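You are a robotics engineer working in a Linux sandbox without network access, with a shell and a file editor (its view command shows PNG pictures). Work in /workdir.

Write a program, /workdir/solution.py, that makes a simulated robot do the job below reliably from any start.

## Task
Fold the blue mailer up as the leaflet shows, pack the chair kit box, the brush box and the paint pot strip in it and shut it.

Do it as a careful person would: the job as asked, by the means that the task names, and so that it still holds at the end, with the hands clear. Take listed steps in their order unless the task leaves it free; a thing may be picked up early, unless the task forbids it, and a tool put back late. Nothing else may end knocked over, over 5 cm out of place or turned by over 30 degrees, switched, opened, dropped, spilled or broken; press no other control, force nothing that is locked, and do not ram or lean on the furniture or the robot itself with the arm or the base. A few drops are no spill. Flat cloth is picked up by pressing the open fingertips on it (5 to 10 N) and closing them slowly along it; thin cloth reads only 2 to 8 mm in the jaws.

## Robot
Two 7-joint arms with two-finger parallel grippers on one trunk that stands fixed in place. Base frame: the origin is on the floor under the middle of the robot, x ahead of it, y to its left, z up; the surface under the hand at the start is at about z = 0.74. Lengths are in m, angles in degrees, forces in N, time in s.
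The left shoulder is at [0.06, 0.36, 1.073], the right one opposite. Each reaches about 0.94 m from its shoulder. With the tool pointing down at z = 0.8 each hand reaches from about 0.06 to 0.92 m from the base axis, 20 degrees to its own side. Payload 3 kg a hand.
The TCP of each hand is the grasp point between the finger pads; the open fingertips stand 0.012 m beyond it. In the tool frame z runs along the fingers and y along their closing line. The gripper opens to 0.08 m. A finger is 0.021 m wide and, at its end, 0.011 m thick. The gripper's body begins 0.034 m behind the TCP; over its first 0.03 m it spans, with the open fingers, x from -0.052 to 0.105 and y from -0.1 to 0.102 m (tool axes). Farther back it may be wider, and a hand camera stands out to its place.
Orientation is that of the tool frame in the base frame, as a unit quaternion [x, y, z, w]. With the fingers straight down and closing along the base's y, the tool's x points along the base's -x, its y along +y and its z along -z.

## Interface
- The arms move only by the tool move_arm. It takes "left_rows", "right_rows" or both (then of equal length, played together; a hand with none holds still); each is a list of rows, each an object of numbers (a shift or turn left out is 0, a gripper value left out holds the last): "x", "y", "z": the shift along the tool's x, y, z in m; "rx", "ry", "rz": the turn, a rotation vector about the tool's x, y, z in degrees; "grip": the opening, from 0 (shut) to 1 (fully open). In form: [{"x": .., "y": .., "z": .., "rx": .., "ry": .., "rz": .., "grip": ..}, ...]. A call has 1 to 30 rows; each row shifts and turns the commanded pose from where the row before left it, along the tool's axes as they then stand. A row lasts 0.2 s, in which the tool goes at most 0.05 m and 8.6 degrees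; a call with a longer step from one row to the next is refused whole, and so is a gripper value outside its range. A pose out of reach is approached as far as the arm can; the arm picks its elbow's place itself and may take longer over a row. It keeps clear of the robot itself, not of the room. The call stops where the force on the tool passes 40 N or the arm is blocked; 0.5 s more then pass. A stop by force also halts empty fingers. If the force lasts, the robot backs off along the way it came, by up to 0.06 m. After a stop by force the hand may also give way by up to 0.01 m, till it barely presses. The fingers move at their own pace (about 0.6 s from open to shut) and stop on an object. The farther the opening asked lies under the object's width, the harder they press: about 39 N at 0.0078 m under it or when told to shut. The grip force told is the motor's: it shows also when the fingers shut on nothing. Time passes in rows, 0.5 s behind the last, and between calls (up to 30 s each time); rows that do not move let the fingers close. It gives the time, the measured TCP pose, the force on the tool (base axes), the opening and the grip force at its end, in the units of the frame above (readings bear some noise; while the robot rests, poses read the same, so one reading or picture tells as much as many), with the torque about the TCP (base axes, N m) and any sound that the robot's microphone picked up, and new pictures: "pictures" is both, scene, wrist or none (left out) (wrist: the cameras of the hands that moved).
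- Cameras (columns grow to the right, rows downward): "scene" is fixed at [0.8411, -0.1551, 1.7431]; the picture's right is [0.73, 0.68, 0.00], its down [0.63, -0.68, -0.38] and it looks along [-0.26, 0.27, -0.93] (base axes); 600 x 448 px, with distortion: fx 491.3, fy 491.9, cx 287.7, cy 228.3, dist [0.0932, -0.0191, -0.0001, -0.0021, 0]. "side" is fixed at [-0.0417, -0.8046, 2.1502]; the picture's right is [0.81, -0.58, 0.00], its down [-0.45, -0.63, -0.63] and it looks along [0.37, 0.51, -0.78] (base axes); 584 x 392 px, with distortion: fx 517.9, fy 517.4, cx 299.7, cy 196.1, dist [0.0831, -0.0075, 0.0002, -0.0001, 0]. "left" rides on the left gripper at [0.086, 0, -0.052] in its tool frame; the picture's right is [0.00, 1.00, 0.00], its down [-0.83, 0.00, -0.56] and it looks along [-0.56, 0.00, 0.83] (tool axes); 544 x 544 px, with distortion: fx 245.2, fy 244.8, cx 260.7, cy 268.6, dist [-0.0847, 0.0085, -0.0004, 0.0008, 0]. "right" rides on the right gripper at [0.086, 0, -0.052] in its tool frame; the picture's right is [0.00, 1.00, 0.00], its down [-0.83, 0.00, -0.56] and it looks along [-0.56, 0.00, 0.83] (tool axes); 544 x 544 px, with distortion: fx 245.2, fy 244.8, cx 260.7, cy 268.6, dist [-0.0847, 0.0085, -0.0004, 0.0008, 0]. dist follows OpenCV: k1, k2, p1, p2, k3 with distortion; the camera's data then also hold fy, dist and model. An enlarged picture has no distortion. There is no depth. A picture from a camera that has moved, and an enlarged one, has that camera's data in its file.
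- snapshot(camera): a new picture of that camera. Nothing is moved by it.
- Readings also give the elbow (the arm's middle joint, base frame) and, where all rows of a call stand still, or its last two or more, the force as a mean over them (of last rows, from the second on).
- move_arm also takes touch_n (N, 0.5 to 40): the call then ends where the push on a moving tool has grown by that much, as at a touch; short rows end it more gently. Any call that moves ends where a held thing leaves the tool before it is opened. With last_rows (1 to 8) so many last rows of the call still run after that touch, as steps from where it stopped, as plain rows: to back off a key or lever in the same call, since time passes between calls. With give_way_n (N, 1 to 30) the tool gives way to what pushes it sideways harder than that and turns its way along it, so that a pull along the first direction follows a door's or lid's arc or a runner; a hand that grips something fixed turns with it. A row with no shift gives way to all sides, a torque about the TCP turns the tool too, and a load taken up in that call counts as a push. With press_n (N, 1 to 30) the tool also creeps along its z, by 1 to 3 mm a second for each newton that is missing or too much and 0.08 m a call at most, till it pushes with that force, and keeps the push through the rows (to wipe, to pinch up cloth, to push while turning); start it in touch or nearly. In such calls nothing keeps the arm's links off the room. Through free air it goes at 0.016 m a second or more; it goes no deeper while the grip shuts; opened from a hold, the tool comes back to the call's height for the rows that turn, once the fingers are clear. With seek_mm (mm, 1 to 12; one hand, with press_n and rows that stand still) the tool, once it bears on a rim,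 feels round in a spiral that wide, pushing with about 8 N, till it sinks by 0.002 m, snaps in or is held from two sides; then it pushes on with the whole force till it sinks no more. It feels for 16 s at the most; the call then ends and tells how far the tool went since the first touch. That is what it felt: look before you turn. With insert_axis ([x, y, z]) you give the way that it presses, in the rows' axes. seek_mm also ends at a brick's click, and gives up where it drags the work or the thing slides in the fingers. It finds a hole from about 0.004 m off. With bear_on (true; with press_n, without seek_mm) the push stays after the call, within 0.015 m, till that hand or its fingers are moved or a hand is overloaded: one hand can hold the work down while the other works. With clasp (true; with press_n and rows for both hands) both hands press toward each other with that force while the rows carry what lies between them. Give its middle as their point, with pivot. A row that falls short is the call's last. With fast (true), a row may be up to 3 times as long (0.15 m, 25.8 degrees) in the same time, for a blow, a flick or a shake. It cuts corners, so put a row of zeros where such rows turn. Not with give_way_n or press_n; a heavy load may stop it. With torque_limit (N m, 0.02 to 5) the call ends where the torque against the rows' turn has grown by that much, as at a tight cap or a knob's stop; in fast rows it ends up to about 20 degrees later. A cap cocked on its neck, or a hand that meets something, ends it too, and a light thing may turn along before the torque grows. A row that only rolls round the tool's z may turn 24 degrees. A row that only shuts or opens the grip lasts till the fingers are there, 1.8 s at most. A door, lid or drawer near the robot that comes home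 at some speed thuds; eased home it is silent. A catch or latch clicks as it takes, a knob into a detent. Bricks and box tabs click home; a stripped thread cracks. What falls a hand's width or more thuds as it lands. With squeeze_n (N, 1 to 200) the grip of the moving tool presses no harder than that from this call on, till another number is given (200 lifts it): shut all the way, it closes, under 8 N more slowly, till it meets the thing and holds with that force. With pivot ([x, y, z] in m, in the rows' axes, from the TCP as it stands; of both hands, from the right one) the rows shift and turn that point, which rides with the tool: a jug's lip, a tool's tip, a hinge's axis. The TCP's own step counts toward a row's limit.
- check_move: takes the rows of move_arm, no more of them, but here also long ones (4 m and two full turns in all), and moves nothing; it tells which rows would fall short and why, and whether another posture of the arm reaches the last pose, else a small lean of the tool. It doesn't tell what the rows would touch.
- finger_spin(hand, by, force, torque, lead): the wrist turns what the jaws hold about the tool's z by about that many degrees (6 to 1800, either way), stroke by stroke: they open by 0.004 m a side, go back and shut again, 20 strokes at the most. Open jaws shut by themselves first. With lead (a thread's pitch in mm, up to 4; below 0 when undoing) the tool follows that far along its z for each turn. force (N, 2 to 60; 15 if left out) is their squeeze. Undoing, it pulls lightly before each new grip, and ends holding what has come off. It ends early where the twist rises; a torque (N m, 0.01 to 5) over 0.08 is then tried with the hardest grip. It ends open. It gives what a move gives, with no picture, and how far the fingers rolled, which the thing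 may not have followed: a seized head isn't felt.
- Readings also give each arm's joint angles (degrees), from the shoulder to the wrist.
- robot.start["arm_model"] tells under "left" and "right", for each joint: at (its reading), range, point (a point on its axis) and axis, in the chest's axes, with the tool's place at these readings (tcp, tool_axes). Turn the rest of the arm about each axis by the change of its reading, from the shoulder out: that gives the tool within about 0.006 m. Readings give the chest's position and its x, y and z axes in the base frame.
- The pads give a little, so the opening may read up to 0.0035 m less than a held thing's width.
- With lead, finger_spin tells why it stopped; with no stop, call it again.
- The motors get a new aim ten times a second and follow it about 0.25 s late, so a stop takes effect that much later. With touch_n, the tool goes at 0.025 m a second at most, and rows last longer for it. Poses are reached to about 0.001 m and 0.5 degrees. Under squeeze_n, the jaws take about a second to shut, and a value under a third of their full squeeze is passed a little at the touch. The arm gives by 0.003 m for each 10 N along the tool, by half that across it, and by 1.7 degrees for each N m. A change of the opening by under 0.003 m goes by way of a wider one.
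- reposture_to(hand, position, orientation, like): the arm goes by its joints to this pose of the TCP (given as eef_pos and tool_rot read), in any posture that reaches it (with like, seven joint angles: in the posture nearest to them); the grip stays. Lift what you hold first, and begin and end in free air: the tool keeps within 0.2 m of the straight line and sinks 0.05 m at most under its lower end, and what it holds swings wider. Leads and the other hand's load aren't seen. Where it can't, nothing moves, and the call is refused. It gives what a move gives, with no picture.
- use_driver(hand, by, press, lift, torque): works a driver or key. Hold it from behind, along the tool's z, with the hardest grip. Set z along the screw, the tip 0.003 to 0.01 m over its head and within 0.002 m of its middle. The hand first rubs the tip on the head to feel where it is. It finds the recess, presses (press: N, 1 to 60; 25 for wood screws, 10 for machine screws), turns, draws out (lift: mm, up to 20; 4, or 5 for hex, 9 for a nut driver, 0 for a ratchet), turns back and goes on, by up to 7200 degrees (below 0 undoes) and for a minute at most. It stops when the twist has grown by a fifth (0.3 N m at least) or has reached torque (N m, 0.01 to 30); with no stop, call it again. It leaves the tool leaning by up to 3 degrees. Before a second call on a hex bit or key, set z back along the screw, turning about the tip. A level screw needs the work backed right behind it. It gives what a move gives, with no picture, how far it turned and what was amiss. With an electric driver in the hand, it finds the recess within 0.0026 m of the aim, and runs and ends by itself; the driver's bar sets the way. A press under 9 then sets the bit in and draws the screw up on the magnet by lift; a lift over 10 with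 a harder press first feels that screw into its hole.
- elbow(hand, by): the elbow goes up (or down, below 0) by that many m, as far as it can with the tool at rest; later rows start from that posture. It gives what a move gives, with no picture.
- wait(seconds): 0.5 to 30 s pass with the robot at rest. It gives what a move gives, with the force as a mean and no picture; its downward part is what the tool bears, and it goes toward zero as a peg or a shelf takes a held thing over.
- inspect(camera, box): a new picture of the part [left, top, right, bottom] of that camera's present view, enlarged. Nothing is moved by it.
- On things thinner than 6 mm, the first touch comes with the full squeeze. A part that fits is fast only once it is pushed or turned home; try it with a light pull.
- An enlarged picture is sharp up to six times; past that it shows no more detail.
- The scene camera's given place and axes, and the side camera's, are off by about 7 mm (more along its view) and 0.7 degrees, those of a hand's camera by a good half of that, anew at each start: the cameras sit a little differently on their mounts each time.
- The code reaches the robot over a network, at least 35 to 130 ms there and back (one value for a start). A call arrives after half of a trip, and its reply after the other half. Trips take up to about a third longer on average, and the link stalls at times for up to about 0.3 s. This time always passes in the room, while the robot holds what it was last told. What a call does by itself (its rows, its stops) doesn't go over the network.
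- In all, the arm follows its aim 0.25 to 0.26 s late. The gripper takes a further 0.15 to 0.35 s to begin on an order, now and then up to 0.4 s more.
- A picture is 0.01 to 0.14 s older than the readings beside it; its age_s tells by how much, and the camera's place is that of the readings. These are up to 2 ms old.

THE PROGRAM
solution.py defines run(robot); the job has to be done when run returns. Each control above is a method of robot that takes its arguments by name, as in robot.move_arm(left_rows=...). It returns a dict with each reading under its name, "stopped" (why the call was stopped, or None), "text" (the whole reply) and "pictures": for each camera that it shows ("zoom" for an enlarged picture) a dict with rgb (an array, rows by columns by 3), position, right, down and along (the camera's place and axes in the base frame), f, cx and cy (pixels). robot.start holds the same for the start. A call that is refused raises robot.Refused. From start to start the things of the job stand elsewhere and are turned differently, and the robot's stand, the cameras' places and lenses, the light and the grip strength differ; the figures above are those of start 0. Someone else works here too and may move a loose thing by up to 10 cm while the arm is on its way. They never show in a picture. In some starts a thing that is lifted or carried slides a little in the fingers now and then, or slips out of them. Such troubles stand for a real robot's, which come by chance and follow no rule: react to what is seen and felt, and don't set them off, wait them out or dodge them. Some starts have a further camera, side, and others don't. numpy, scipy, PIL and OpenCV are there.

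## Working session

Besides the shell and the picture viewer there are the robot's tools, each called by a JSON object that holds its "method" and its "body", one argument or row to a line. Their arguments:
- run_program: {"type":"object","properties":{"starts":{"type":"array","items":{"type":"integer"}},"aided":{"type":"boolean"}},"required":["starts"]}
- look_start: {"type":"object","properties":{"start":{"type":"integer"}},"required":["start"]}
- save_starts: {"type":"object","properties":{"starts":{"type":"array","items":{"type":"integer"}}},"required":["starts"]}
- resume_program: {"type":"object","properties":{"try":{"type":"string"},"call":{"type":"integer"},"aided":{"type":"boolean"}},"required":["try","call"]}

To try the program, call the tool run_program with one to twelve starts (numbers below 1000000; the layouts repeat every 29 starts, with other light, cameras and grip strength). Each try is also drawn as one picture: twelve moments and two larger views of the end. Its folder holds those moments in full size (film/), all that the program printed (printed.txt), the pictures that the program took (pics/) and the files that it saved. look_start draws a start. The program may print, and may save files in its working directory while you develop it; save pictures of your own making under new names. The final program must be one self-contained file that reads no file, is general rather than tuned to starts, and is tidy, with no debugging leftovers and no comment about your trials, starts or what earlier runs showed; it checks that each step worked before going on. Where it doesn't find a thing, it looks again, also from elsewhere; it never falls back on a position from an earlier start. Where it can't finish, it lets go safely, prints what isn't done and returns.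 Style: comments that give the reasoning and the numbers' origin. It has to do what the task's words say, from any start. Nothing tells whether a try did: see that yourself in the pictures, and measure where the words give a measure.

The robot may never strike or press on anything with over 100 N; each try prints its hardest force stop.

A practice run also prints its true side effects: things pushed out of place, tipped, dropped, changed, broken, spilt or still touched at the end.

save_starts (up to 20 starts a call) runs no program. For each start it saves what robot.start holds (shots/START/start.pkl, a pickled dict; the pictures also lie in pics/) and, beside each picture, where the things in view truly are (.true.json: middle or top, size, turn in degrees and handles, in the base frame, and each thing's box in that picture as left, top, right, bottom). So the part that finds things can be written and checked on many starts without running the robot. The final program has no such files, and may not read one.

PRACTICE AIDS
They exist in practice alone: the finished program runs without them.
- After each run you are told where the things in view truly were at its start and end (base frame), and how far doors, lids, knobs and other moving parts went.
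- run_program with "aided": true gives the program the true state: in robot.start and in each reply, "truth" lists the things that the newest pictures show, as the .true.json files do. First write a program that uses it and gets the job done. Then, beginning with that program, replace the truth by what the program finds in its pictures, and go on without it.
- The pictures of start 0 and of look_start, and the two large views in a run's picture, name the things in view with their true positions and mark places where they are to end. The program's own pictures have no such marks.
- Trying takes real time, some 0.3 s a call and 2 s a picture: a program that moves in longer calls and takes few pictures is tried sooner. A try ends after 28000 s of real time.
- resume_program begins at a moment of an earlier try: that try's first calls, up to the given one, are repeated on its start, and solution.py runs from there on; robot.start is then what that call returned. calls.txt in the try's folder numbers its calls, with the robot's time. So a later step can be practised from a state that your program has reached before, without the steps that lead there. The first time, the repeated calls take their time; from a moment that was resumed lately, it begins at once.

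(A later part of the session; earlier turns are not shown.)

{"method": "run_program", "body": {
  "starts": [114,27,95,99,88,92]
}}

```text
start 114: the program ran to its end; ended at 965 s after 488 calls; force stops 0; side effects: none; picture: runs/100_start114/film.png
truly, at the start (base frame, m): blue mailer middle [0.776, 0.199, 0.741], turned 72.0 degrees; chair kit box middle [0.7, -0.176, 0.76], turned -119.0 degrees; blue mailer inside top [0.772, 0.2, 0.743], turned 72.0 degrees; brush box middle [0.774, -0.217, 0.76], turned -119.0 degrees; paint pot strip middle [0.84, -0.253, 0.76], turned -119.0 degrees; blue mailer tuck flap middle [0.54, 0.277, 0.741], turned to -0.0 degrees (shut 90.0, open 0.0); blue mailer left lid wing middle [0.584, 0.155, 0.741], turned to 0.0 degrees (shut 90.0, open 0.0); blue mailer lid middle [0.616, 0.252, 0.741], turned to -0.0 degrees (shut 90.0, open 0.0); packing board middle [0.774, -0.217, 0.746], turned -119.0 degrees; blue mailer left back ear middle [0.663, 0.123, 0.741], turned to 0.0 degrees (shut 90.0, open 0.0); blue mailer back wall middle [0.695, 0.225, 0.741], turned to -0.0 degrees (shut 90.0, open 0.0); blue mailer right lid wing middle [0.648, 0.348, 0.741], turned to 0.0 degrees (shut 90.0, open 0.0); blue mailer right back ear middle [0.73, 0.327, 0.741], turned to 0.0 degrees (shut 90.0, open 0.0); blue mailer left outer wall middle [0.737, 0.083, 0.741], turned to -0.0 degrees (shut 90.0, open 0.0); blue mailer left wall top middle [0.726, 0.048, 0.741], turned to -0.0 degrees (shut 90.0, open 0.0); blue mailer left inner wall middle [0.715, 0.014, 0.741], turned to -0.0 degrees (shut 90.0, open 0.0)
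truly, at the end (base frame, m): blue mailer middle [0.616, 0.122, 0.741], turned -97.0 degrees; chair kit box middle [0.618, 0.121, 0.751], turned -96.0 degrees; blue mailer inside top [0.62, 0.122, 0.743], turned -97.0 degrees; brush box middle [0.619, 0.12, 0.767], turned -96.0 degrees; paint pot strip middle [0.62, 0.118, 0.783], turned -96.0 degrees; blue mailer right wall top middle [0.606, 0.037, 0.808], turned to 94.9 degrees (shut 90.0, open 0.0); blue mailer left wall top middle [0.626, 0.207, 0.808], turned to 92.3 degrees (shut 90.0, open 0.0); blue mailer right lid wing middle [0.615, 0.046, 0.783], turned to 92.5 degrees (shut 90.0, open 0.0); blue mailer left lid wing middle [0.632, 0.196, 0.783], turned to 93.9 degrees (shut 90.0, open 0.0); blue mailer right outer wall middle [0.605, 0.034, 0.775], turned to 89.6 degrees (shut 90.0, open 0.0); blue mailer right front ear middle [0.575, 0.041, 0.775], turned to 89.4 degrees (shut 90.0, open 0.0); blue mailer left outer wall middle [0.626, 0.21, 0.775], turned to 89.6 degrees (shut 90.0, open 0.0); blue mailer left front ear middle [0.595, 0.21, 0.775], turned to 89.4 degrees (shut 90.0, open 0.0); blue mailer left inner wall middle [0.625, 0.203, 0.776], turned to 87.1 degrees (shut 90.0, open 0.0); blue mailer right inner wall middle [0.606, 0.041, 0.775], turned to 84.4 degrees (shut 90.0, open 0.0); blue mailer lid middle [0.623, 0.121, 0.808], turned to 95.6 degrees (shut 90.0, open 0.0)
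truly, parts that move: blue mailer tuck flap turns from 90 (shut) to 0 (open) degrees: -0 at the start, -11.7 to 103.1 on the way, 83.2 at the end; blue mailer left lid wing turns from 90 (shut) to 0 (open) degrees: 0 at the start, -11.1 to 172 on the way, 93.9 at the end; blue mailer lid turns from 90 (shut) to 0 (open) degrees: -0 at the start, -119.6 to 95.6 on the way, 95.6 at the end; blue mailer left back ear turns from 90 (shut) to 0 (open) degrees: 0 at the start, -1.4 to 90.9 on the way, 89.4 at the end; blue mailer back wall turns from 90 (shut) to 0 (open) degrees: -0 at the start, -0.1 to 135.8 on the way, 85.2 at the end; blue mailer right lid wing turns from 90 (shut) to 0 (open) degrees: 0 at the start, 0 to 172 on the way, 92.5 at the end; blue mailer right back ear turns from 90 (shut) to 0 (open) degrees: 0 at the start, -1.4 to 95.3 on the way, 89.4 at the end; blue mailer left outer wall turns from 90 (shut) to 0 (open) degrees: -0 at the start, -0.1 to 90.4 on the way, 89.6 at the end
Sliding the blank: a fingertip has caught.
SABOTAGE
LOOK [87. 35. 40.] 612 122 -95.6 t 857
  re [ -1. -44. 172.] [-3. -3.  5.] 11 [ -10.   15.   30.  132. -116.   17.   33.]
  re [ -1. 120. 197.] [-0. -0.  1.] 8 [ -8.  50.  42.  74. -30.  73. -61.]
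  re [ -1. 120. 197.] [-0. -0.  1.] 8 [ -8.  50.  42.  74. -30.  73. -61.]
  re [ -1. 119. 197.] [-1. -1. -0.] 2 [ -8.  50.  42.  75. -30.  73. -61.]
  re [  1. 100. 196.] [ 1. -1.  1.] 2 [-14.  34.  38. 104. -44.  36. -46.]
LOOK [ 83. -18.  50.] 614 122 -96.3 t 896
LOOK [86. 83. 94.] 615 121 -97.0 t 947
LOOK [86. 88. 88.] 615 123 -96.9 t 965
The mailer is folded, packed and shut.

start 27: the program ran to its end; ended at 961 s after 476 calls; force stops 0; side effects: none; picture: runs/100_start27/film.png
truly, at the start (base frame, m): blue mailer middle [0.776, 0.199, 0.741], turned 72.0 degrees; chair kit box middle [0.7, -0.176, 0.76], turned -119.0 degrees; blue mailer inside top [0.772, 0.2, 0.743], turned 72.0 degrees; brush box middle [0.774, -0.217, 0.76], turned -119.0 degrees; paint pot strip middle [0.84, -0.253, 0.76], turned -119.0 degrees; blue mailer tuck flap middle [0.54, 0.277, 0.741], turned to -0.0 degrees (shut 90.0, open 0.0); blue mailer left lid wing middle [0.584, 0.155, 0.741], turned to 0.0 degrees (shut 90.0, open 0.0); blue mailer lid middle [0.616, 0.252, 0.741], turned to -0.0 degrees (shut 90.0, open 0.0); blue mailer right lid wing middle [0.648, 0.348, 0.741], turned to 0.0 degrees (shut 90.0, open 0.0); blue mailer left back ear middle [0.663, 0.123, 0.741], turned to 0.0 degrees (shut 90.0, open 0.0); blue mailer back wall middle [0.695, 0.225, 0.741], turned to -0.0 degrees (shut 90.0, open 0.0); packing board middle [0.774, -0.217, 0.746], turned -119.0 degrees; blue mailer left inner wall middle [0.715, 0.014, 0.741], turned to -0.0 degrees (shut 90.0, open 0.0); blue mailer right back ear middle [0.73, 0.327, 0.741], turned to 0.0 degrees (shut 90.0, open 0.0); blue mailer left outer wall middle [0.737, 0.083, 0.741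], turned to -0.0 degrees (shut 90.0, open 0.0); blue mailer left wall top middle [0.726, 0.048, 0.741], turned to -0.0 degrees (shut 90.0, open 0.0)
truly, at the end (base frame, m): blue mailer middle [0.617, 0.132, 0.741], turned -92.0 degrees; chair kit box middle [0.619, 0.131, 0.751], turned -91.0 degrees; blue mailer inside top [0.621, 0.132, 0.743], turned -92.0 degrees; brush box middle [0.618, 0.131, 0.767], turned -91.0 degrees; paint pot strip middle [0.618, 0.13, 0.783], turned -91.0 degrees; blue mailer right wall top middle [0.613, 0.047, 0.808], turned to 94.8 degrees (shut 90.0, open 0.0); blue mailer left wall top middle [0.621, 0.217, 0.808], turned to 92.1 degrees (shut 90.0, open 0.0); blue mailer right lid wing middle [0.622, 0.056, 0.783], turned to 92.6 degrees (shut 90.0, open 0.0); blue mailer left lid wing middle [0.628, 0.206, 0.783], turned to 94.7 degrees (shut 90.0, open 0.0); blue mailer right outer wall middle [0.613, 0.043, 0.775], turned to 89.6 degrees (shut 90.0, open 0.0); blue mailer right front ear middle [0.584, 0.048, 0.774], turned to 89.4 degrees (shut 90.0, open 0.0); blue mailer left outer wall middle [0.621, 0.22, 0.775], turned to 89.6 degrees (shut 90.0, open 0.0); blue mailer right inner wall middle [0.614, 0.051, 0.775], turned to 84.6 degrees (shut 90.0, open 0.0); blue mailer left front ear middle [0.591, 0.218, 0.774], turned to 89.4 degrees (shut 90.0, open 0.0); blue mailer left inner wall middle [0.62, 0.213, 0.776], turned to 87.3 degrees (shut 90.0, open 0.0); blue mailer lid middle [0.624, 0.132, 0.807], turned to 96.2 degrees (shut 90.0, open 0.0)
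truly, parts that move: blue mailer tuck flap turns from 90 (shut) to 0 (open) degrees: -0 at the start, -12.9 to 107.3 on the way, 82.8 at the end; blue mailer left lid wing turns from 90 (shut) to 0 (open) degrees: 0 at the start, -6.7 to 172 on the way, 94.7 at the end; blue mailer lid turns from 90 (shut) to 0 (open) degrees: -0 at the start, -118.4 to 96.2 on the way, 96.2 at the end; blue mailer right lid wing turns from 90 (shut) to 0 (open) degrees: 0 at the start, 0 to 172 on the way, 92.6 at the end; blue mailer left back ear turns from 90 (shut) to 0 (open) degrees: 0 at the start, -0.1 to 91.6 on the way, 89.4 at the end; blue mailer back wall turns from 90 (shut) to 0 (open) degrees: -0 at the start, -0 to 134.3 on the way, 85 at the end; blue mailer left inner wall turns from 90 (shut) to 0 (open) degrees: -0 at the start, -32.3 to 111.9 on the way, 87.3 at the end; blue mailer right back ear turns from 90 (shut) to 0 (open) degrees: 0 at the start, -0.1 to 90.8 on the way, 89.4 at the end
Packing: the paint pot strip has slipped out.
Packing: the paint pot strip has slipped out.
SABOTAGE
LOOK [88. 32. 49.] 617 130 -93.2 t 850
  re [  0. -46. 167.] [-0. -4.  6.] 13 [   8.   14.   13.  132. -116.   16.   37.]
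  re [ -1. 120. 201.] [ 0. -0.  0.] 7 [ -2.  46.  30.  75. -20.  71. -64.]
  re [ -1. 120. 201.] [ 0. -0.  0.] 7 [ -2.  46.  30.  75. -20.  71. -64.]
  re [ -0. 119. 200.] [ 1. -0.  0.] 2 [ -2.  46.  30.  75. -20.  71. -64.]
  re [  0. 100. 196.] [-1.  0.  2.] 2 [ -3.  30.  25. 105. -33.  32. -50.]
LOOK [ 83. -21.  52.] 618 129 -93.2 t 891
LOOK [86. 79. 98.] 617 131 -92.5 t 943
LOOK [86. 94. 88.] 617 133 -92.2 t 961
The mailer is folded, packed and shut.

start 95: the program ran to its end; ended at 864 s after 412 calls; force stops 0; side effects: none; picture: runs/100_start95/film.png
truly, at the start (base frame, m): blue mailer middle [0.461, 0.179, 0.741], turned -105.0 degrees; chair kit box middle [0.566, -0.146, 0.76], turned 142.0 degrees; blue mailer inside top [0.465, 0.178, 0.743], turned -105.0 degrees; brush box middle [0.514, -0.212, 0.76], turned 142.0 degrees; paint pot strip middle [0.467, -0.271, 0.76], turned 142.0 degrees; blue mailer left lid wing middle [0.65, 0.233, 0.741], turned to 0.0 degrees (shut 90.0, open 0.0); blue mailer left back ear middle [0.57, 0.261, 0.741], turned to 0.0 degrees (shut 90.0, open 0.0); blue mailer lid middle [0.624, 0.135, 0.741], turned to -0.0 degrees (shut 90.0, open 0.0); packing board middle [0.514, -0.212, 0.746], turned 142.0 degrees; blue mailer back wall middle [0.544, 0.157, 0.741], turned to -0.0 degrees (shut 90.0, open 0.0); blue mailer tuck flap middle [0.701, 0.115, 0.741], turned to -0.0 degrees (shut 90.0, open 0.0); blue mailer left outer wall middle [0.493, 0.297, 0.741], turned to -0.0 degrees (shut 90.0, open 0.0); blue mailer left wall top middle [0.502, 0.332, 0.741], turned to -0.0 degrees (shut 90.0, open 0.0); blue mailer left inner wall middle [0.512, 0.367, 0.741], turned to -0.0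 degrees (shut 90.0, open 0.0); mailer leaflet middle [0.91, 0.141, 0.873], turned -85.0 degrees; blue mailer right lid wing middle [0.597, 0.037, 0.741], turned to 0.0 degrees (shut 90.0, open 0.0)
truly, at the end (base frame, m): blue mailer middle [0.526, 0.103, 0.741], turned -93.0 degrees; chair kit box middle [0.53, 0.103, 0.751], turned -93.0 degrees; blue mailer inside top [0.53, 0.103, 0.743], turned -93.0 degrees; brush box middle [0.528, 0.102, 0.767], turned -93.0 degrees; paint pot strip middle [0.529, 0.1, 0.783], turned -93.0 degrees; blue mailer right wall top middle [0.522, 0.018, 0.808], turned to 94.9 degrees (shut 90.0, open 0.0); blue mailer left wall top middle [0.531, 0.189, 0.809], turned to 89.6 degrees (shut 90.0, open 0.0); blue mailer right lid wing middle [0.53, 0.027, 0.783], turned to 92.3 degrees (shut 90.0, open 0.0); blue mailer left lid wing middle [0.538, 0.178, 0.783], turned to 93.9 degrees (shut 90.0, open 0.0); blue mailer right outer wall middle [0.522, 0.015, 0.775], turned to 89.6 degrees (shut 90.0, open 0.0); blue mailer right front ear middle [0.491, 0.02, 0.775], turned to 89.4 degrees (shut 90.0, open 0.0); blue mailer left outer wall middle [0.531, 0.192, 0.775], turned to 89.5 degrees (shut 90.0, open 0.0); blue mailer right inner wall middle [0.522, 0.022, 0.775], turned to 84.5 degrees (shut 90.0, open 0.0); blue mailer left front ear middle [0.5, 0.19, 0.775], turned to 89.4 degrees (shut 90.0, open 0.0); blue mailer left inner wall middle [0.531, 0.185, 0.776], turned to 89.8 degrees (shut 90.0, open 0.0); blue mailer lid middle [0.533, 0.103, 0.808], turned to 95.5 degrees (shut 90.0, open 0.0)
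truly, parts that move: blue mailer left lid wing turns from 90 (shut) to 0 (open) degrees: 0 at the start, -1.7 to 172 on the way, 93.9 at the end; blue mailer left back ear turns from 90 (shut) to 0 (open) degrees: 0 at the start, -1 to 91.2 on the way, 89.4 at the end; blue mailer lid turns from 90 (shut) to 0 (open) degrees: -0 at the start, -117.9 to 95.5 on the way, 95.5 at the end; blue mailer back wall turns from 90 (shut) to 0 (open) degrees: -0 at the start, -0 to 135.3 on the way, 85.4 at the end; blue mailer tuck flap turns from 90 (shut) to 0 (open) degrees: -0 at the start, -23.1 to 100.6 on the way, 83.3 at the end; blue mailer left outer wall turns from 90 (shut) to 0 (open) degrees: -0 at the start, -0.1 to 90.4 on the way, 89.5 at the end; blue mailer left wall top turns from 90 (shut) to 0 (open) degrees: -0 at the start, -0 to 92.2 on the way, 89.6 at the end; blue mailer left inner wall turns from 90 (shut) to 0 (open) degrees: -0 at the start, -0 to 110.8 on the way, 89.8 at the end
SABOTAGE
LOOK [86. 35. 43.] 526 104 -93.0 t 745
  re [ -1. -47. 171.] [-1. -6.  9.] 9 [-66. -46.  92. 152. -54. -25.  10.]
  re [  0. 119. 201.] [-1.  0.  0.] 9 [-125.  -33.  143.   99.   24.   63.  -84.]
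  re [  0. 119. 201.] [-1.  0.  0.] 9 [-125.  -33.  143.   99.   24.   63.  -84.]
  re [  1. 119. 201.] [ 1. -0.  0.] 2 [-124.  -32.  143.   99.   24.   62.  -84.]
  re [ -1. 101. 196.] [0. 2. 3.] 2 [-104.  -27.  130.  123.   27.   25.  -84.]
LOOK [ 84. -24.  53.] 526 103 -92.4 t 793
LOOK [87. 83. 98.] 526 104 -93.0 t 845
LOOK [86. 87. 89.] 525 103 -92.9 t 864
The mailer is folded, packed and shut.

start 99: the program ran to its end; ended at 831 s after 399 calls; force stops 0; side effects: none; picture: runs/100_start99/film.png
truly, at the start (base frame, m): blue mailer middle [0.711, 0.182, 0.741], turned 57.0 degrees; chair kit box middle [0.711, -0.38, 0.76], turned -4.0 degrees; blue mailer inside top [0.707, 0.185, 0.743], turned 57.0 degrees; brush box middle [0.716, -0.295, 0.76], turned -4.0 degrees; paint pot strip middle [0.721, -0.221, 0.76], turned -4.0 degrees; blue mailer left back ear middle [0.582, 0.138, 0.741], turned to 0.0 degrees (shut 90.0, open 0.0); blue mailer left lid wing middle [0.515, 0.189, 0.741], turned to 0.0 degrees (shut 90.0, open 0.0); blue mailer back wall middle [0.639, 0.229, 0.741], turned to -0.0 degrees (shut 90.0, open 0.0); blue mailer lid middle [0.57, 0.274, 0.741], turned to -0.0 degrees (shut 90.0, open 0.0); blue mailer left outer wall middle [0.644, 0.08, 0.741], turned to -0.0 degrees (shut 90.0, open 0.0); blue mailer tuck flap middle [0.503, 0.318, 0.741], turned to -0.0 degrees (shut 90.0, open 0.0); blue mailer left wall top middle [0.624, 0.049, 0.741], turned to -0.0 degrees (shut 90.0, open 0.0); blue mailer right lid wing middle [0.625, 0.359, 0.741], turned to 0.0 degrees (shut 90.0, open 0.0); blue mailer right back ear middle [0.699, 0.318, 0.741], turned to 0.0 degrees (shut 90.0, open 0.0); blue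 mailer left inner wall middle [0.605, 0.019, 0.741], turned to -0.0 degrees (shut 90.0, open 0.0); blue mailer left front ear middle [0.722, 0.047, 0.741], turned to -0.0 degrees (shut 90.0, open 0.0)
truly, at the end (base frame, m): blue mailer middle [0.568, 0.13, 0.741], turned -95.0 degrees; chair kit box middle [0.572, 0.13, 0.751], turned 86.0 degrees; blue mailer inside top [0.572, 0.13, 0.743], turned -95.0 degrees; brush box middle [0.572, 0.131, 0.767], turned 86.0 degrees; paint pot strip middle [0.569, 0.128, 0.783], turned 87.0 degrees; blue mailer right wall top middle [0.561, 0.045, 0.808], turned to 94.9 degrees (shut 90.0, open 0.0); blue mailer left wall top middle [0.575, 0.215, 0.809], turned to 89.8 degrees (shut 90.0, open 0.0); blue mailer right lid wing middle [0.569, 0.054, 0.782], turned to 92.5 degrees (shut 90.0, open 0.0); blue mailer left lid wing middle [0.582, 0.204, 0.782], turned to 94.3 degrees (shut 90.0, open 0.0); blue mailer right outer wall middle [0.561, 0.042, 0.775], turned to 89.6 degrees (shut 90.0, open 0.0); blue mailer right front ear middle [0.531, 0.048, 0.775], turned to 89.4 degrees (shut 90.0, open 0.0); blue mailer left outer wall middle [0.575, 0.218, 0.775], turned to 89.6 degrees (shut 90.0, open 0.0); blue mailer right inner wall middle [0.562, 0.049, 0.775], turned to 84.5 degrees (shut 90.0, open 0.0); blue mailer left front ear middle [0.545, 0.217, 0.775], turned to 89.4 degrees (shut 90.0, open 0.0); blue mailer left inner wall middle [0.575, 0.211, 0.776], turned to 89.6 degrees (shut 90.0, open 0.0); blue mailer lid middle [0.574, 0.129, 0.807], turned to 95.4 degrees (shut 90.0, open 0.0)
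truly, parts that move: blue mailer left back ear turns from 90 (shut) to 0 (open) degrees: 0 at the start, -1.1 to 91.8 on the way, 89.4 at the end; blue mailer left lid wing turns from 90 (shut) to 0 (open) degrees: 0 at the start, -9.6 to 172 on the way, 94.3 at the end; blue mailer back wall turns from 90 (shut) to 0 (open) degrees: -0 at the start, -0 to 135.5 on the way, 86.2 at the end; blue mailer lid turns from 90 (shut) to 0 (open) degrees: -0 at the start, -117.9 to 95.4 on the way, 95.4 at the end; blue mailer left outer wall turns from 90 (shut) to 0 (open) degrees: -0 at the start, -0.1 to 90.4 on the way, 89.6 at the end; blue mailer tuck flap turns from 90 (shut) to 0 (open) degrees: -0 at the start, -22.8 to 101.4 on the way, 83.6 at the end; blue mailer left wall top turns from 90 (shut) to 0 (open) degrees: -0 at the start, -0 to 92.2 on the way, 89.8 at the end; blue mailer right lid wing turns from 90 (shut) to 0 (open) degrees: 0 at the start, 0 to 172 on the way, 92.5 at the end
SABOTAGE
LOOK [88. 32. 44.] 566 132 -92.8 t 716
  re [  0. -46. 170.] [-1. -4.  6.] 9 [ -33.   12.   57.  141. -115.   23.   35.]
  re [  0. 119. 200.] [ 1. -0.  0.] 7 [-23.  47.  56.  90. -38.  71. -52.]
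  re [  0. 119. 200.] [ 1. -0.  0.] 7 [-23.  47.  56.  90. -38.  71. -52.]
  re [  0. 119. 201.] [ 1. -1.  0.] 2 [-23.  47.  56.  90. -38.  71. -51.]
  re [  0. 100. 196.] [1. 2. 3.] 2 [-30.  34.  54. 114. -57.  38. -33.]
LOOK [ 82. -20.  51.] 567 133 -92.8 t 760
LOOK [87. 85. 96.] 569 131 -94.9 t 812
LOOK [87. 94. 88.] 568 133 -94.6 t 831
The mailer is folded, packed and shut.

start 88: the program ran to its end; ended at 825 s after 401 calls; force stops 0; side effects: none; picture: runs/100_start88/film.png
truly, at the start (base frame, m): blue mailer middle [0.521, 0.128, 0.741], turned -21.0 degrees; chair kit box middle [0.447, -0.168, 0.76], turned -99.0 degrees; blue mailer inside top [0.522, 0.131, 0.743], turned -21.0 degrees; brush box middle [0.531, -0.181, 0.76], turned -99.0 degrees; paint pot strip middle [0.605, -0.193, 0.76], turned -99.0 degrees; blue mailer back wall middle [0.551, 0.207, 0.741], turned to -0.0 degrees (shut 90.0, open 0.0); blue mailer lid middle [0.581, 0.285, 0.741], turned to -0.0 degrees (shut 90.0, open 0.0); blue mailer left back ear middle [0.45, 0.244, 0.741], turned to 0.0 degrees (shut 90.0, open 0.0); blue mailer left lid wing middle [0.486, 0.321, 0.741], turned to 0.0 degrees (shut 90.0, open 0.0); blue mailer right back ear middle [0.651, 0.167, 0.741], turned to 0.0 degrees (shut 90.0, open 0.0); blue mailer left outer wall middle [0.407, 0.171, 0.741], turned to -0.0 degrees (shut 90.0, open 0.0); blue mailer right lid wing middle [0.676, 0.248, 0.741], turned to 0.0 degrees (shut 90.0, open 0.0); blue mailer tuck flap middle [0.61, 0.359, 0.741], turned to -0.0 degrees (shut 90.0, open 0.0); blue mailer left wall top middle [0.372, 0.185, 0.741], turned to -0.0 degrees (shut 90.0, open 0.0); blue mailer right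 outer wall middle [0.634, 0.084, 0.741], turned to -0.0 degrees (shut 90.0, open 0.0); blue mailer front wall middle [0.49, 0.049, 0.741], turned to 0.0 degrees (shut 90.0, open 0.0)
truly, at the end (base frame, m): blue mailer middle [0.546, 0.132, 0.741], turned -91.0 degrees; chair kit box middle [0.549, 0.132, 0.751], turned -90.0 degrees; blue mailer inside top [0.55, 0.132, 0.743], turned -91.0 degrees; brush box middle [0.547, 0.131, 0.767], turned -90.0 degrees; paint pot strip middle [0.547, 0.128, 0.783], turned -90.0 degrees; blue mailer right wall top middle [0.545, 0.047, 0.808], turned to 94.9 degrees (shut 90.0, open 0.0); blue mailer left wall top middle [0.547, 0.217, 0.808], turned to 91.7 degrees (shut 90.0, open 0.0); blue mailer right lid wing middle [0.553, 0.056, 0.783], turned to 92.5 degrees (shut 90.0, open 0.0); blue mailer left lid wing middle [0.555, 0.207, 0.783], turned to 94.6 degrees (shut 90.0, open 0.0); blue mailer right outer wall middle [0.545, 0.043, 0.775], turned to 89.6 degrees (shut 90.0, open 0.0); blue mailer right front ear middle [0.514, 0.047, 0.775], turned to 89.4 degrees (shut 90.0, open 0.0); blue mailer right inner wall middle [0.545, 0.051, 0.775], turned to 84.5 degrees (shut 90.0, open 0.0); blue mailer left outer wall middle [0.547, 0.221, 0.775], turned to 89.6 degrees (shut 90.0, open 0.0); blue mailer left front ear middle [0.517, 0.217, 0.775], turned to 89.4 degrees (shut 90.0, open 0.0); blue mailer lid middle [0.553, 0.132, 0.808], turned to 95.4 degrees (shut 90.0, open 0.0); blue mailer left inner wall middle [0.547, 0.213, 0.776], turned to 87.7 degrees (shut 90.0, open 0.0)
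truly, parts that move: blue mailer back wall turns from 90 (shut) to 0 (open) degrees: -0 at the start, -0 to 134.8 on the way, 85.5 at the end; blue mailer lid turns from 90 (shut) to 0 (open) degrees: -0 at the start, -119.7 to 95.4 on the way, 95.4 at the end; blue mailer left back ear turns from 90 (shut) to 0 (open) degrees: 0 at the start, -0.5 to 90.7 on the way, 89.4 at the end; blue mailer left lid wing turns from 90 (shut) to 0 (open) degrees: 0 at the start, -2.5 to 172 on the way, 94.6 at the end; blue mailer right back ear turns from 90 (shut) to 0 (open) degrees: 0 at the start, -0.5 to 91.1 on the way, 89.4 at the end; blue mailer left outer wall turns from 90 (shut) to 0 (open) degrees: -0 at the start, -0.1 to 90.4 on the way, 89.6 at the end; blue mailer right lid wing turns from 90 (shut) to 0 (open) degrees: 0 at the start, -0.6 to 172 on the way, 92.5 at the end; blue mailer tuck flap turns from 90 (shut) to 0 (open) degrees: -0 at the start, -22.5 to 106.3 on the way, 83.5 at the end
SABOTAGE
LOOK [85. 36. 41.] 546 132 -91.6 t 708
  re [ -0. -42. 172.] [-1. -5.  8.] 10 [-72. -47.  94. 150. -54. -27.   8.]
  re [  1. 119. 200.] [-1. -1.  0.] 7 [-132.  -32.  147.   97.   21.   62.  -84.]
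  re [  1. 119. 200.] [-1. -1.  0.] 7 [-132.  -32.  147.   97.   21.   62.  -84.]
  re [ -0. 119. 201.] [1. 0. 1.] 2 [-132.  -32.  147.   97.   21.   62.  -84.]
  re [ -1. 101. 196.] [-4.  2.  3.] 2 [-109.  -27.  131.  121.   29.   25.  -88.]
LOOK [ 83. -20.  52.] 547 132 -91.6 t 754
LOOK [86. 82. 95.] 546 134 -90.8 t 806
LOOK [86. 87. 88.] 546 134 -90.6 t 824
The mailer is folded, packed and shut.

start 92: the program ran to its end; ended at 862 s after 419 calls; force stops 0; side effects: none; picture: runs/100_start92/film.png
truly, at the start (base frame, m): blue mailer middle [0.578, 0.139, 0.741], turned -59.0 degrees; chair kit box middle [0.707, -0.154, 0.76], turned -175.0 degrees; blue mailer inside top [0.581, 0.141, 0.743], turned -59.0 degrees; brush box middle [0.714, -0.239, 0.76], turned -175.0 degrees; paint pot strip middle [0.72, -0.313, 0.76], turned -175.0 degrees; blue mailer left front ear middle [0.451, 0.188, 0.741], turned to -0.0 degrees (shut 90.0, open 0.0); blue mailer front wall middle [0.505, 0.095, 0.741], turned to 0.0 degrees (shut 90.0, open 0.0); blue mailer left outer wall middle [0.515, 0.244, 0.741], turned to -0.0 degrees (shut 90.0, open 0.0); blue mailer left wall top middle [0.496, 0.275, 0.741], turned to -0.0 degrees (shut 90.0, open 0.0); blue mailer left inner wall middle [0.478, 0.306, 0.741], turned to -0.0 degrees (shut 90.0, open 0.0); blue mailer left back ear middle [0.594, 0.274, 0.741], turned to 0.0 degrees (shut 90.0, open 0.0); blue mailer back wall middle [0.651, 0.183, 0.741], turned to -0.0 degrees (shut 90.0, open 0.0); blue mailer right front ear middle [0.562, 0.004, 0.741], turned to -0.0 degrees (shut 90.0, open 0.0); blue mailer right outer wall middle [0.641, 0.034, 0.741], turned to -0.0 degrees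 (shut 90.0, open 0.0); blue mailer right back ear middle [0.705, 0.09, 0.741], turned to 0.0 degrees (shut 90.0, open 0.0); blue mailer left lid wing middle [0.67, 0.313, 0.741], turned to 0.0 degrees (shut 90.0, open 0.0)
truly, at the end (base frame, m): blue mailer middle [0.557, 0.135, 0.741], turned -92.0 degrees; chair kit box middle [0.561, 0.136, 0.751], turned -92.0 degrees; blue mailer inside top [0.561, 0.135, 0.743], turned -92.0 degrees; brush box middle [0.558, 0.135, 0.767], turned -92.0 degrees; paint pot strip middle [0.559, 0.134, 0.783], turned -92.0 degrees; blue mailer right wall top middle [0.554, 0.05, 0.808], turned to 94.9 degrees (shut 90.0, open 0.0); blue mailer left wall top middle [0.561, 0.22, 0.808], turned to 91.4 degrees (shut 90.0, open 0.0); blue mailer right lid wing middle [0.557, 0.059, 0.783], turned to 92.6 degrees (shut 90.0, open 0.0); blue mailer left lid wing middle [0.563, 0.21, 0.783], turned to 94.4 degrees (shut 90.0, open 0.0); blue mailer right front ear middle [0.523, 0.051, 0.775], turned to 89.4 degrees (shut 90.0, open 0.0); blue mailer right outer wall middle [0.554, 0.047, 0.775], turned to 89.6 degrees (shut 90.0, open 0.0); blue mailer right inner wall middle [0.554, 0.054, 0.775], turned to 84.5 degrees (shut 90.0, open 0.0); blue mailer left front ear middle [0.529, 0.221, 0.775], turned to 89.4 degrees (shut 90.0, open 0.0); blue mailer left outer wall middle [0.561, 0.224, 0.775], turned to 89.6 degrees (shut 90.0, open 0.0); blue mailer lid middle [0.559, 0.135, 0.807], turned to 91.7 degrees (shut 90.0, open 0.0); blue mailer left inner wall middle [0.56, 0.216, 0.776], turned to 88.0 degrees (shut 90.0, open 0.0)
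truly, parts that move: blue mailer left front ear turns from 90 (shut) to 0 (open) degrees: -0 at the start, -35.8 to 90 on the way, 89.4 at the end; blue mailer front wall turns from 90 (shut) to 0 (open) degrees: 0 at the start, -12.9 to 151.6 on the way, 85 at the end; blue mailer left outer wall turns from 90 (shut) to 0 (open) degrees: -0 at the start, -0.1 to 90.4 on the way, 89.6 at the end; blue mailer left wall top turns from 90 (shut) to 0 (open) degrees: -0 at the start, -0 to 94.3 on the way, 91.4 at the end; blue mailer left inner wall turns from 90 (shut) to 0 (open) degrees: -0 at the start, -0 to 110.3 on the way, 88 at the end; blue mailer left back ear turns from 90 (shut) to 0 (open) degrees: 0 at the start, -0.6 to 91.4 on the way, 89.4 at the end; blue mailer back wall turns from 90 (shut) to 0 (open) degrees: -0 at the start, -0 to 135 on the way, 89.8 at the end; blue mailer right front ear turns from 90 (shut) to 0 (open) degrees: -0 at the start, -35.8 to 91.1 on the way, 89.4 at the end
Packing: the chair kit box has slipped out.
Packing: the brush box has slipped out.
SABOTAGE
LOOK [85. 35. 39.] 558 134 -92.8 t 743
  re [  2. -40. 175.] [-3. -4.  8.] 9 [-75. -42.  96. 150. -49. -25.  -2.]
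  re [ -1. 119. 201.] [-1. -1. -1.] 9 [-135.  -34.  150.   94.   20.   64.  -84.]
  re [ -1. 119. 201.] [-1. -1. -1.] 9 [-135.  -34.  150.   94.   20.   64.  -84.]
  re [ -0. 119. 200.] [ 0.  1. -1.] 2 [-135.  -34.  150.   94.   20.   64.  -84.]
  re [ -0. 101. 195.] [-1. -0.  0.] 2 [-114.  -27.  135.  119.   26.   25.  -87.]
LOOK [ 82. -19.  52.] 559 135 -92.7 t 788
LOOK [ 91.  75. 101.] 557 136 -92.1 t 842
LOOK [ 91. 103.  88.] 558 137 -92.3 t 861
The mailer is folded, packed and shut.
```

```bash
cd /workdir; dev/final | grep -v unused; cmp solution.py tmp/cand2.py && echo same; grep -n -i -E "sabot|debug|import sys|pickle|open\(" solution.py; mkdir -p dev/v/101; cp -r dev/src solution.py dev/v/101/; diff tmp/cand.py solution.py
```

```text
 1887 12258 99308 /workdir/solution.py
same
1653a1654,1678
>     def reopen_lid(self):
>         """After a miss: takes the tuck by its edge, between the wings, and folds the lid back and the tuck far in.
> 
>         Left half shut, the lid would be too slack to bend the tuck against; now the tuck is the softer of the two.
>         """
>         arms, rest = self.arms, self.lid_angles()
> 
>         def on_edge(back, lid, tuck):        # a hand that leaned more than 42 would bring its wrist too near the trunk
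>             slope = back + lid + tuck
>             return Pose((0, *(on_lid(back, lid, LID_LENGTH) + 50 * np.array(cs(slope)))),
>                         rot(X, min(slope - 90, 42)) @ axes(-Z, Y))
> 
>         self.pin_side(RIGHT)
>         grip = on_edge(*rest)
>         arms.go(LEFT, grip.back(30).moved(z=50).opened(56), grip.back(30), grip, step=30)
>         arms.grip(LEFT, 8)           # loosely at first: wall and lid pass through a straight line, which can't give
>         arms.go(LEFT, *[on_edge(*key) for key in between([rest, (84, 10, 25), (84, -28, 28)], 5)], step=15)
>         arms.grip(LEFT, 0)
>         self.check_pinch(LEFT, 'tuck flap')
>         arms.go(LEFT, *[on_edge(*key) for key in between([(84, -28, 28), (84, -84, 107), (84, -30, 55)], 10)], step=15)
>         arms.grip(LEFT, 56)
>         arms.go(LEFT, arms.aimed(LEFT).back(60), lookout(LEFT))
>         self.lift_off(RIGHT, 100)
>         self.expect({'back wall': 84, 'lid': -25, 'tuck flap': 55})
> 
1669a1695,1704
>     def stays_shut(self):
>         try:
>             level = self.press_lid()
>         except Trouble as trouble:
>             print(f'Pressing the lid: {trouble}.')
>             self.withdraw()
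>             level = False
>         self.look('lid', 'tuck flap')
>         return level and self.folded(70, 'lid')
> 
1671,1681c1706,1711
<         for _ in range(3):
<             if not self.folded(55, 'lid'):
<                 self.attempt('tuck the lid in', self.shut, ('lid', 'tuck flap'), lambda: self.folded(55, 'lid'))
<             try:
<                 level = self.press_lid()
<             except Trouble as trouble:
<                 print(f'Pressing the lid: {trouble}.')
<                 self.withdraw()
<                 level = False
<             self.look('lid', 'tuck flap')
<             if level and self.folded(70, 'lid'):
---
>         for _ in range(5):
>             if not self.folded(55, 'lid'):       # a lid whose tuck is in stays at about 78
>                 if self.folded(-20, 'lid') and not self.folded(80, 'tuck flap'):
>                     self.do('open the lid again', self.reopen_lid, 'lid', 'tuck flap')
>                 self.do('tuck the lid in', self.shut, 'lid', 'tuck flap')
>             if self.folded(55, 'lid') and self.stays_shut():
```

{"method": "run_program", "body": {
  "starts": [94,100,106,107,108,111,112,113,118,122,128,201]
}}

```text
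start 94: the program ran to its end; ended at 784 s after 398 calls; force stops 1, the hardest at 40 N; side effects: none; picture: runs/101_start94/film.png
truly, at the start (base frame, m): blue mailer middle [0.52, 0.065, 0.741], turned -54.0 degrees; chair kit box middle [0.622, -0.237, 0.76], turned -150.0 degrees; blue mailer inside top [0.524, 0.067, 0.743], turned -54.0 degrees; brush box middle [0.664, -0.311, 0.76], turned -150.0 degrees; paint pot strip middle [0.702, -0.376, 0.76], turned -150.0 degrees; packing board middle [0.664, -0.311, 0.746], turned -150.0 degrees; blue mailer left back ear middle [0.526, 0.201, 0.741], turned to 0.0 degrees (shut 90.0, open 0.0); blue mailer back wall middle [0.59, 0.115, 0.741], turned to -0.0 degrees (shut 90.0, open 0.0); blue mailer left lid wing middle [0.598, 0.245, 0.741], turned to 0.0 degrees (shut 90.0, open 0.0); blue mailer lid middle [0.658, 0.163, 0.741], turned to -0.0 degrees (shut 90.0, open 0.0); blue mailer left outer wall middle [0.45, 0.164, 0.741], turned to -0.0 degrees (shut 90.0, open 0.0); blue mailer left wall top middle [0.428, 0.194, 0.741], turned to -0.0 degrees (shut 90.0, open 0.0); blue mailer tuck flap middle [0.722, 0.209, 0.741], turned to -0.0 degrees (shut 90.0, open 0.0); blue mailer right back ear middle [0.651, 0.026, 0.741], turned to 0.0 degrees (shut 90.0, open 0.0); blue mailer right lid wing middle [0.716, 0.08, 0.741], turned to 0.0 degrees (shut 90.0, open 0.0); blue mailer left inner wall middle [0.407, 0.224, 0.741], turned to -0.0 degrees (shut 90.0, open 0.0)
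truly, at the end (base frame, m): blue mailer middle [0.536, 0.13, 0.741], turned -83.0 degrees; chair kit box middle [0.54, 0.132, 0.751], turned -83.0 degrees; blue mailer inside top [0.54, 0.131, 0.743], turned -83.0 degrees; brush box middle [0.54, 0.131, 0.767], turned -84.0 degrees; paint pot strip middle [0.54, 0.133, 0.783], turned -84.0 degrees; blue mailer right wall top middle [0.546, 0.046, 0.808], turned to 94.0 degrees (shut 90.0, open 0.0); blue mailer left wall top middle [0.526, 0.215, 0.808], turned to 92.5 degrees (shut 90.0, open 0.0); blue mailer right lid wing middle [0.552, 0.056, 0.782], turned to 93.1 degrees (shut 90.0, open 0.0); blue mailer right front ear middle [0.515, 0.042, 0.775], turned to 89.4 degrees (shut 90.0, open 0.0); blue mailer left lid wing middle [0.535, 0.206, 0.782], turned to 94.0 degrees (shut 90.0, open 0.0); blue mailer right outer wall middle [0.547, 0.042, 0.775], turned to 89.6 degrees (shut 90.0, open 0.0); blue mailer right inner wall middle [0.546, 0.05, 0.775], turned to 85.4 degrees (shut 90.0, open 0.0); blue mailer left front ear middle [0.495, 0.211, 0.775], turned to 89.4 degrees (shut 90.0, open 0.0); blue mailer left outer wall middle [0.526, 0.218, 0.775], turned to 89.5 degrees (shut 90.0, open 0.0); blue mailer lid middle [0.542, 0.131, 0.807], turned to 95.5 degrees (shut 90.0, open 0.0); blue mailer left inner wall middle [0.527, 0.211, 0.776], turned to 86.9 degrees (shut 90.0, open 0.0)
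truly, parts that move: blue mailer left back ear turns from 90 (shut) to 0 (open) degrees: 0 at the start, -0.2 to 90.9 on the way, 89.4 at the end; blue mailer back wall turns from 90 (shut) to 0 (open) degrees: -0 at the start, -0 to 134.4 on the way, 86.2 at the end; blue mailer left lid wing turns from 90 (shut) to 0 (open) degrees: 0 at the start, -10.8 to 172 on the way, 94 at the end; blue mailer lid turns from 90 (shut) to 0 (open) degrees: -0 at the start, -119.1 to 95.5 on the way, 95.5 at the end; blue mailer left outer wall turns from 90 (shut) to 0 (open) degrees: -0 at the start, -0.1 to 90.4 on the way, 89.5 at the end; blue mailer left wall top turns from 90 (shut) to 0 (open) degrees: -0 at the start, -0 to 95 on the way, 92.5 at the end; blue mailer tuck flap turns from 90 (shut) to 0 (open) degrees: -0 at the start, -22.8 to 107.2 on the way, 83.4 at the end; blue mailer right back ear turns from 90 (shut) to 0 (open) degrees: 0 at the start, -0.2 to 90.9 on the way, 89.4 at the end
Sliding the blank: stopped in row 15 (left hand): the force on the tool passed its limit at 40 N (the readings are from after the stop); the commanded pose is now the measured one.
The mailer is folded, packed and shut.

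start 100: the program ran to its end; ended at 744 s after 371 calls; force stops 0; side effects: none; picture: runs/101_start100/film.png
truly, at the start (base frame, m): blue mailer middle [0.499, 0.171, 0.741], turned -71.0 degrees; chair kit box middle [0.665, -0.184, 0.76], turned 178.0 degrees; blue mailer inside top [0.503, 0.173, 0.743], turned -71.0 degrees; brush box middle [0.662, -0.269, 0.76], turned 178.0 degrees; paint pot strip middle [0.66, -0.343, 0.76], turned 178.0 degrees; blue mailer back wall middle [0.579, 0.199, 0.741], turned to -0.0 degrees (shut 90.0, open 0.0); blue mailer lid middle [0.658, 0.226, 0.741], turned to -0.0 degrees (shut 90.0, open 0.0); blue mailer right lid wing middle [0.691, 0.13, 0.741], turned to 0.0 degrees (shut 90.0, open 0.0); blue mailer right back ear middle [0.613, 0.097, 0.741], turned to 0.0 degrees (shut 90.0, open 0.0); blue mailer left lid wing middle [0.624, 0.322, 0.741], turned to 0.0 degrees (shut 90.0, open 0.0); blue mailer left back ear middle [0.543, 0.3, 0.741], turned to 0.0 degrees (shut 90.0, open 0.0); blue mailer tuck flap middle [0.733, 0.252, 0.741], turned to -0.0 degrees (shut 90.0, open 0.0); packing board middle [0.662, -0.269, 0.746], turned 178.0 degrees; blue mailer right outer wall middle [0.539, 0.056, 0.741], turned to -0.0 degrees (shut 90.0, open 0.0); blue mailer left outer wall middle [0.459, 0.287, 0.741], turned to -0.0 degrees (shut 90.0, open 0.0); blue mailer right wall top middle [0.551, 0.021, 0.741], turned to -0.0 degrees (shut 90.0, open 0.0)
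truly, at the end (base frame, m): blue mailer middle [0.51, 0.13, 0.741], turned -90.0 degrees; chair kit box middle [0.513, 0.131, 0.751], turned -91.0 degrees; blue mailer inside top [0.514, 0.13, 0.743], turned -90.0 degrees; brush box middle [0.512, 0.13, 0.767], turned -90.0 degrees; paint pot strip middle [0.511, 0.13, 0.783], turned -90.0 degrees; blue mailer right wall top middle [0.509, 0.045, 0.808], turned to 94.3 degrees (shut 90.0, open 0.0); blue mailer left wall top middle [0.51, 0.215, 0.808], turned to 92.4 degrees (shut 90.0, open 0.0); blue mailer right lid wing middle [0.514, 0.054, 0.782], turned to 93.1 degrees (shut 90.0, open 0.0); blue mailer left lid wing middle [0.515, 0.205, 0.782], turned to 94.1 degrees (shut 90.0, open 0.0); blue mailer right front ear middle [0.477, 0.045, 0.775], turned to 89.4 degrees (shut 90.0, open 0.0); blue mailer right outer wall middle [0.509, 0.041, 0.775], turned to 89.6 degrees (shut 90.0, open 0.0); blue mailer right inner wall middle [0.509, 0.049, 0.775], turned to 85.1 degrees (shut 90.0, open 0.0); blue mailer left front ear middle [0.478, 0.215, 0.775], turned to 89.4 degrees (shut 90.0, open 0.0); blue mailer lid middle [0.513, 0.13, 0.807], turned to 93.4 degrees (shut 90.0, open 0.0); blue mailer left outer wall middle [0.51, 0.219, 0.775], turned to 89.6 degrees (shut 90.0, open 0.0); blue mailer left inner wall middle [0.51, 0.211, 0.776], turned to 87.0 degrees (shut 90.0, open 0.0)
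truly, parts that move: blue mailer back wall turns from 90 (shut) to 0 (open) degrees: -0 at the start, -0 to 135 on the way, 88.4 at the end; blue mailer lid turns from 90 (shut) to 0 (open) degrees: -0 at the start, -119.6 to 93.4 on the way, 93.4 at the end; blue mailer right lid wing turns from 90 (shut) to 0 (open) degrees: 0 at the start, -1.2 to 172 on the way, 93.1 at the end; blue mailer right back ear turns from 90 (shut) to 0 (open) degrees: 0 at the start, -0.8 to 91.1 on the way, 89.7 at the end; blue mailer left lid wing turns from 90 (shut) to 0 (open) degrees: 0 at the start, -9.8 to 172 on the way, 94.1 at the end; blue mailer left back ear turns from 90 (shut) to 0 (open) degrees: 0 at the start, -0.7 to 92.4 on the way, 89.4 at the end; blue mailer tuck flap turns from 90 (shut) to 0 (open) degrees: -0 at the start, -22.6 to 108.2 on the way, 85.7 at the end; blue mailer right outer wall turns from 90 (shut) to 0 (open) degrees: -0 at the start, -0 to 90.4 on the way, 89.6 at the end
The mailer is folded, packed and shut.

start 106: the program ran to its end; ended at 723 s after 370 calls; force stops 0; side effects: none; picture: runs/101_start106/film.png
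truly, at the start (base frame, m): blue mailer middle [0.53, 0.23, 0.741], turned -94.0 degrees; chair kit box middle [0.688, -0.258, 0.76], turned -8.0 degrees; blue mailer inside top [0.534, 0.23, 0.743], turned -94.0 degrees; brush box middle [0.7, -0.174, 0.76], turned -8.0 degrees; paint pot strip middle [0.71, -0.099, 0.76], turned -8.0 degrees; blue mailer front wall middle [0.446, 0.235, 0.741], turned to 0.0 degrees (shut 90.0, open 0.0); blue mailer right outer wall middle [0.523, 0.108, 0.741], turned to -0.0 degrees (shut 90.0, open 0.0); blue mailer back wall middle [0.615, 0.225, 0.741], turned to -0.0 degrees (shut 90.0, open 0.0); blue mailer right front ear middle [0.44, 0.128, 0.741], turned to -0.0 degrees (shut 90.0, open 0.0); blue mailer right back ear middle [0.607, 0.117, 0.741], turned to 0.0 degrees (shut 90.0, open 0.0); blue mailer right wall top middle [0.52, 0.072, 0.741], turned to -0.0 degrees (shut 90.0, open 0.0); blue mailer left outer wall middle [0.538, 0.352, 0.741], turned to -0.0 degrees (shut 90.0, open 0.0); blue mailer left front ear middle [0.454, 0.343, 0.741], turned to -0.0 degrees (shut 90.0, open 0.0); blue mailer left back ear middle [0.62, 0.332, 0.741], turned to 0.0 degrees (shut 90.0, open 0.0); blue mailer right inner wall middle [0.518, 0.036, 0.741], turned to -0.0 degrees (shut 90.0, open 0.0); blue mailer lid middle [0.698, 0.22, 0.741], turned to -0.0 degrees (shut 90.0, open 0.0)
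truly, at the end (base frame, m): blue mailer middle [0.537, 0.13, 0.741], turned -84.0 degrees; chair kit box middle [0.539, 0.133, 0.751], turned 96.0 degrees; blue mailer inside top [0.541, 0.13, 0.743], turned -84.0 degrees; brush box middle [0.538, 0.133, 0.767], turned 96.0 degrees; paint pot strip middle [0.537, 0.136, 0.783], turned 96.0 degrees; blue mailer right wall top middle [0.546, 0.045, 0.808], turned to 94.3 degrees (shut 90.0, open 0.0); blue mailer left wall top middle [0.527, 0.215, 0.808], turned to 92.6 degrees (shut 90.0, open 0.0); blue mailer right lid wing middle [0.553, 0.055, 0.783], turned to 92.6 degrees (shut 90.0, open 0.0); blue mailer left lid wing middle [0.536, 0.205, 0.783], turned to 94.5 degrees (shut 90.0, open 0.0); blue mailer right outer wall middle [0.547, 0.042, 0.775], turned to 89.6 degrees (shut 90.0, open 0.0); blue mailer right front ear middle [0.516, 0.042, 0.774], turned to 89.4 degrees (shut 90.0, open 0.0); blue mailer right inner wall middle [0.546, 0.049, 0.775], turned to 85.0 degrees (shut 90.0, open 0.0); blue mailer left outer wall middle [0.527, 0.218, 0.775], turned to 89.6 degrees (shut 90.0, open 0.0); blue mailer left front ear middle [0.497, 0.211, 0.774], turned to 89.4 degrees (shut 90.0, open 0.0); blue mailer left inner wall middle [0.527, 0.211, 0.776], turned to 86.8 degrees (shut 90.0, open 0.0); blue mailer lid middle [0.544, 0.131, 0.808], turned to 95.6 degrees (shut 90.0, open 0.0)
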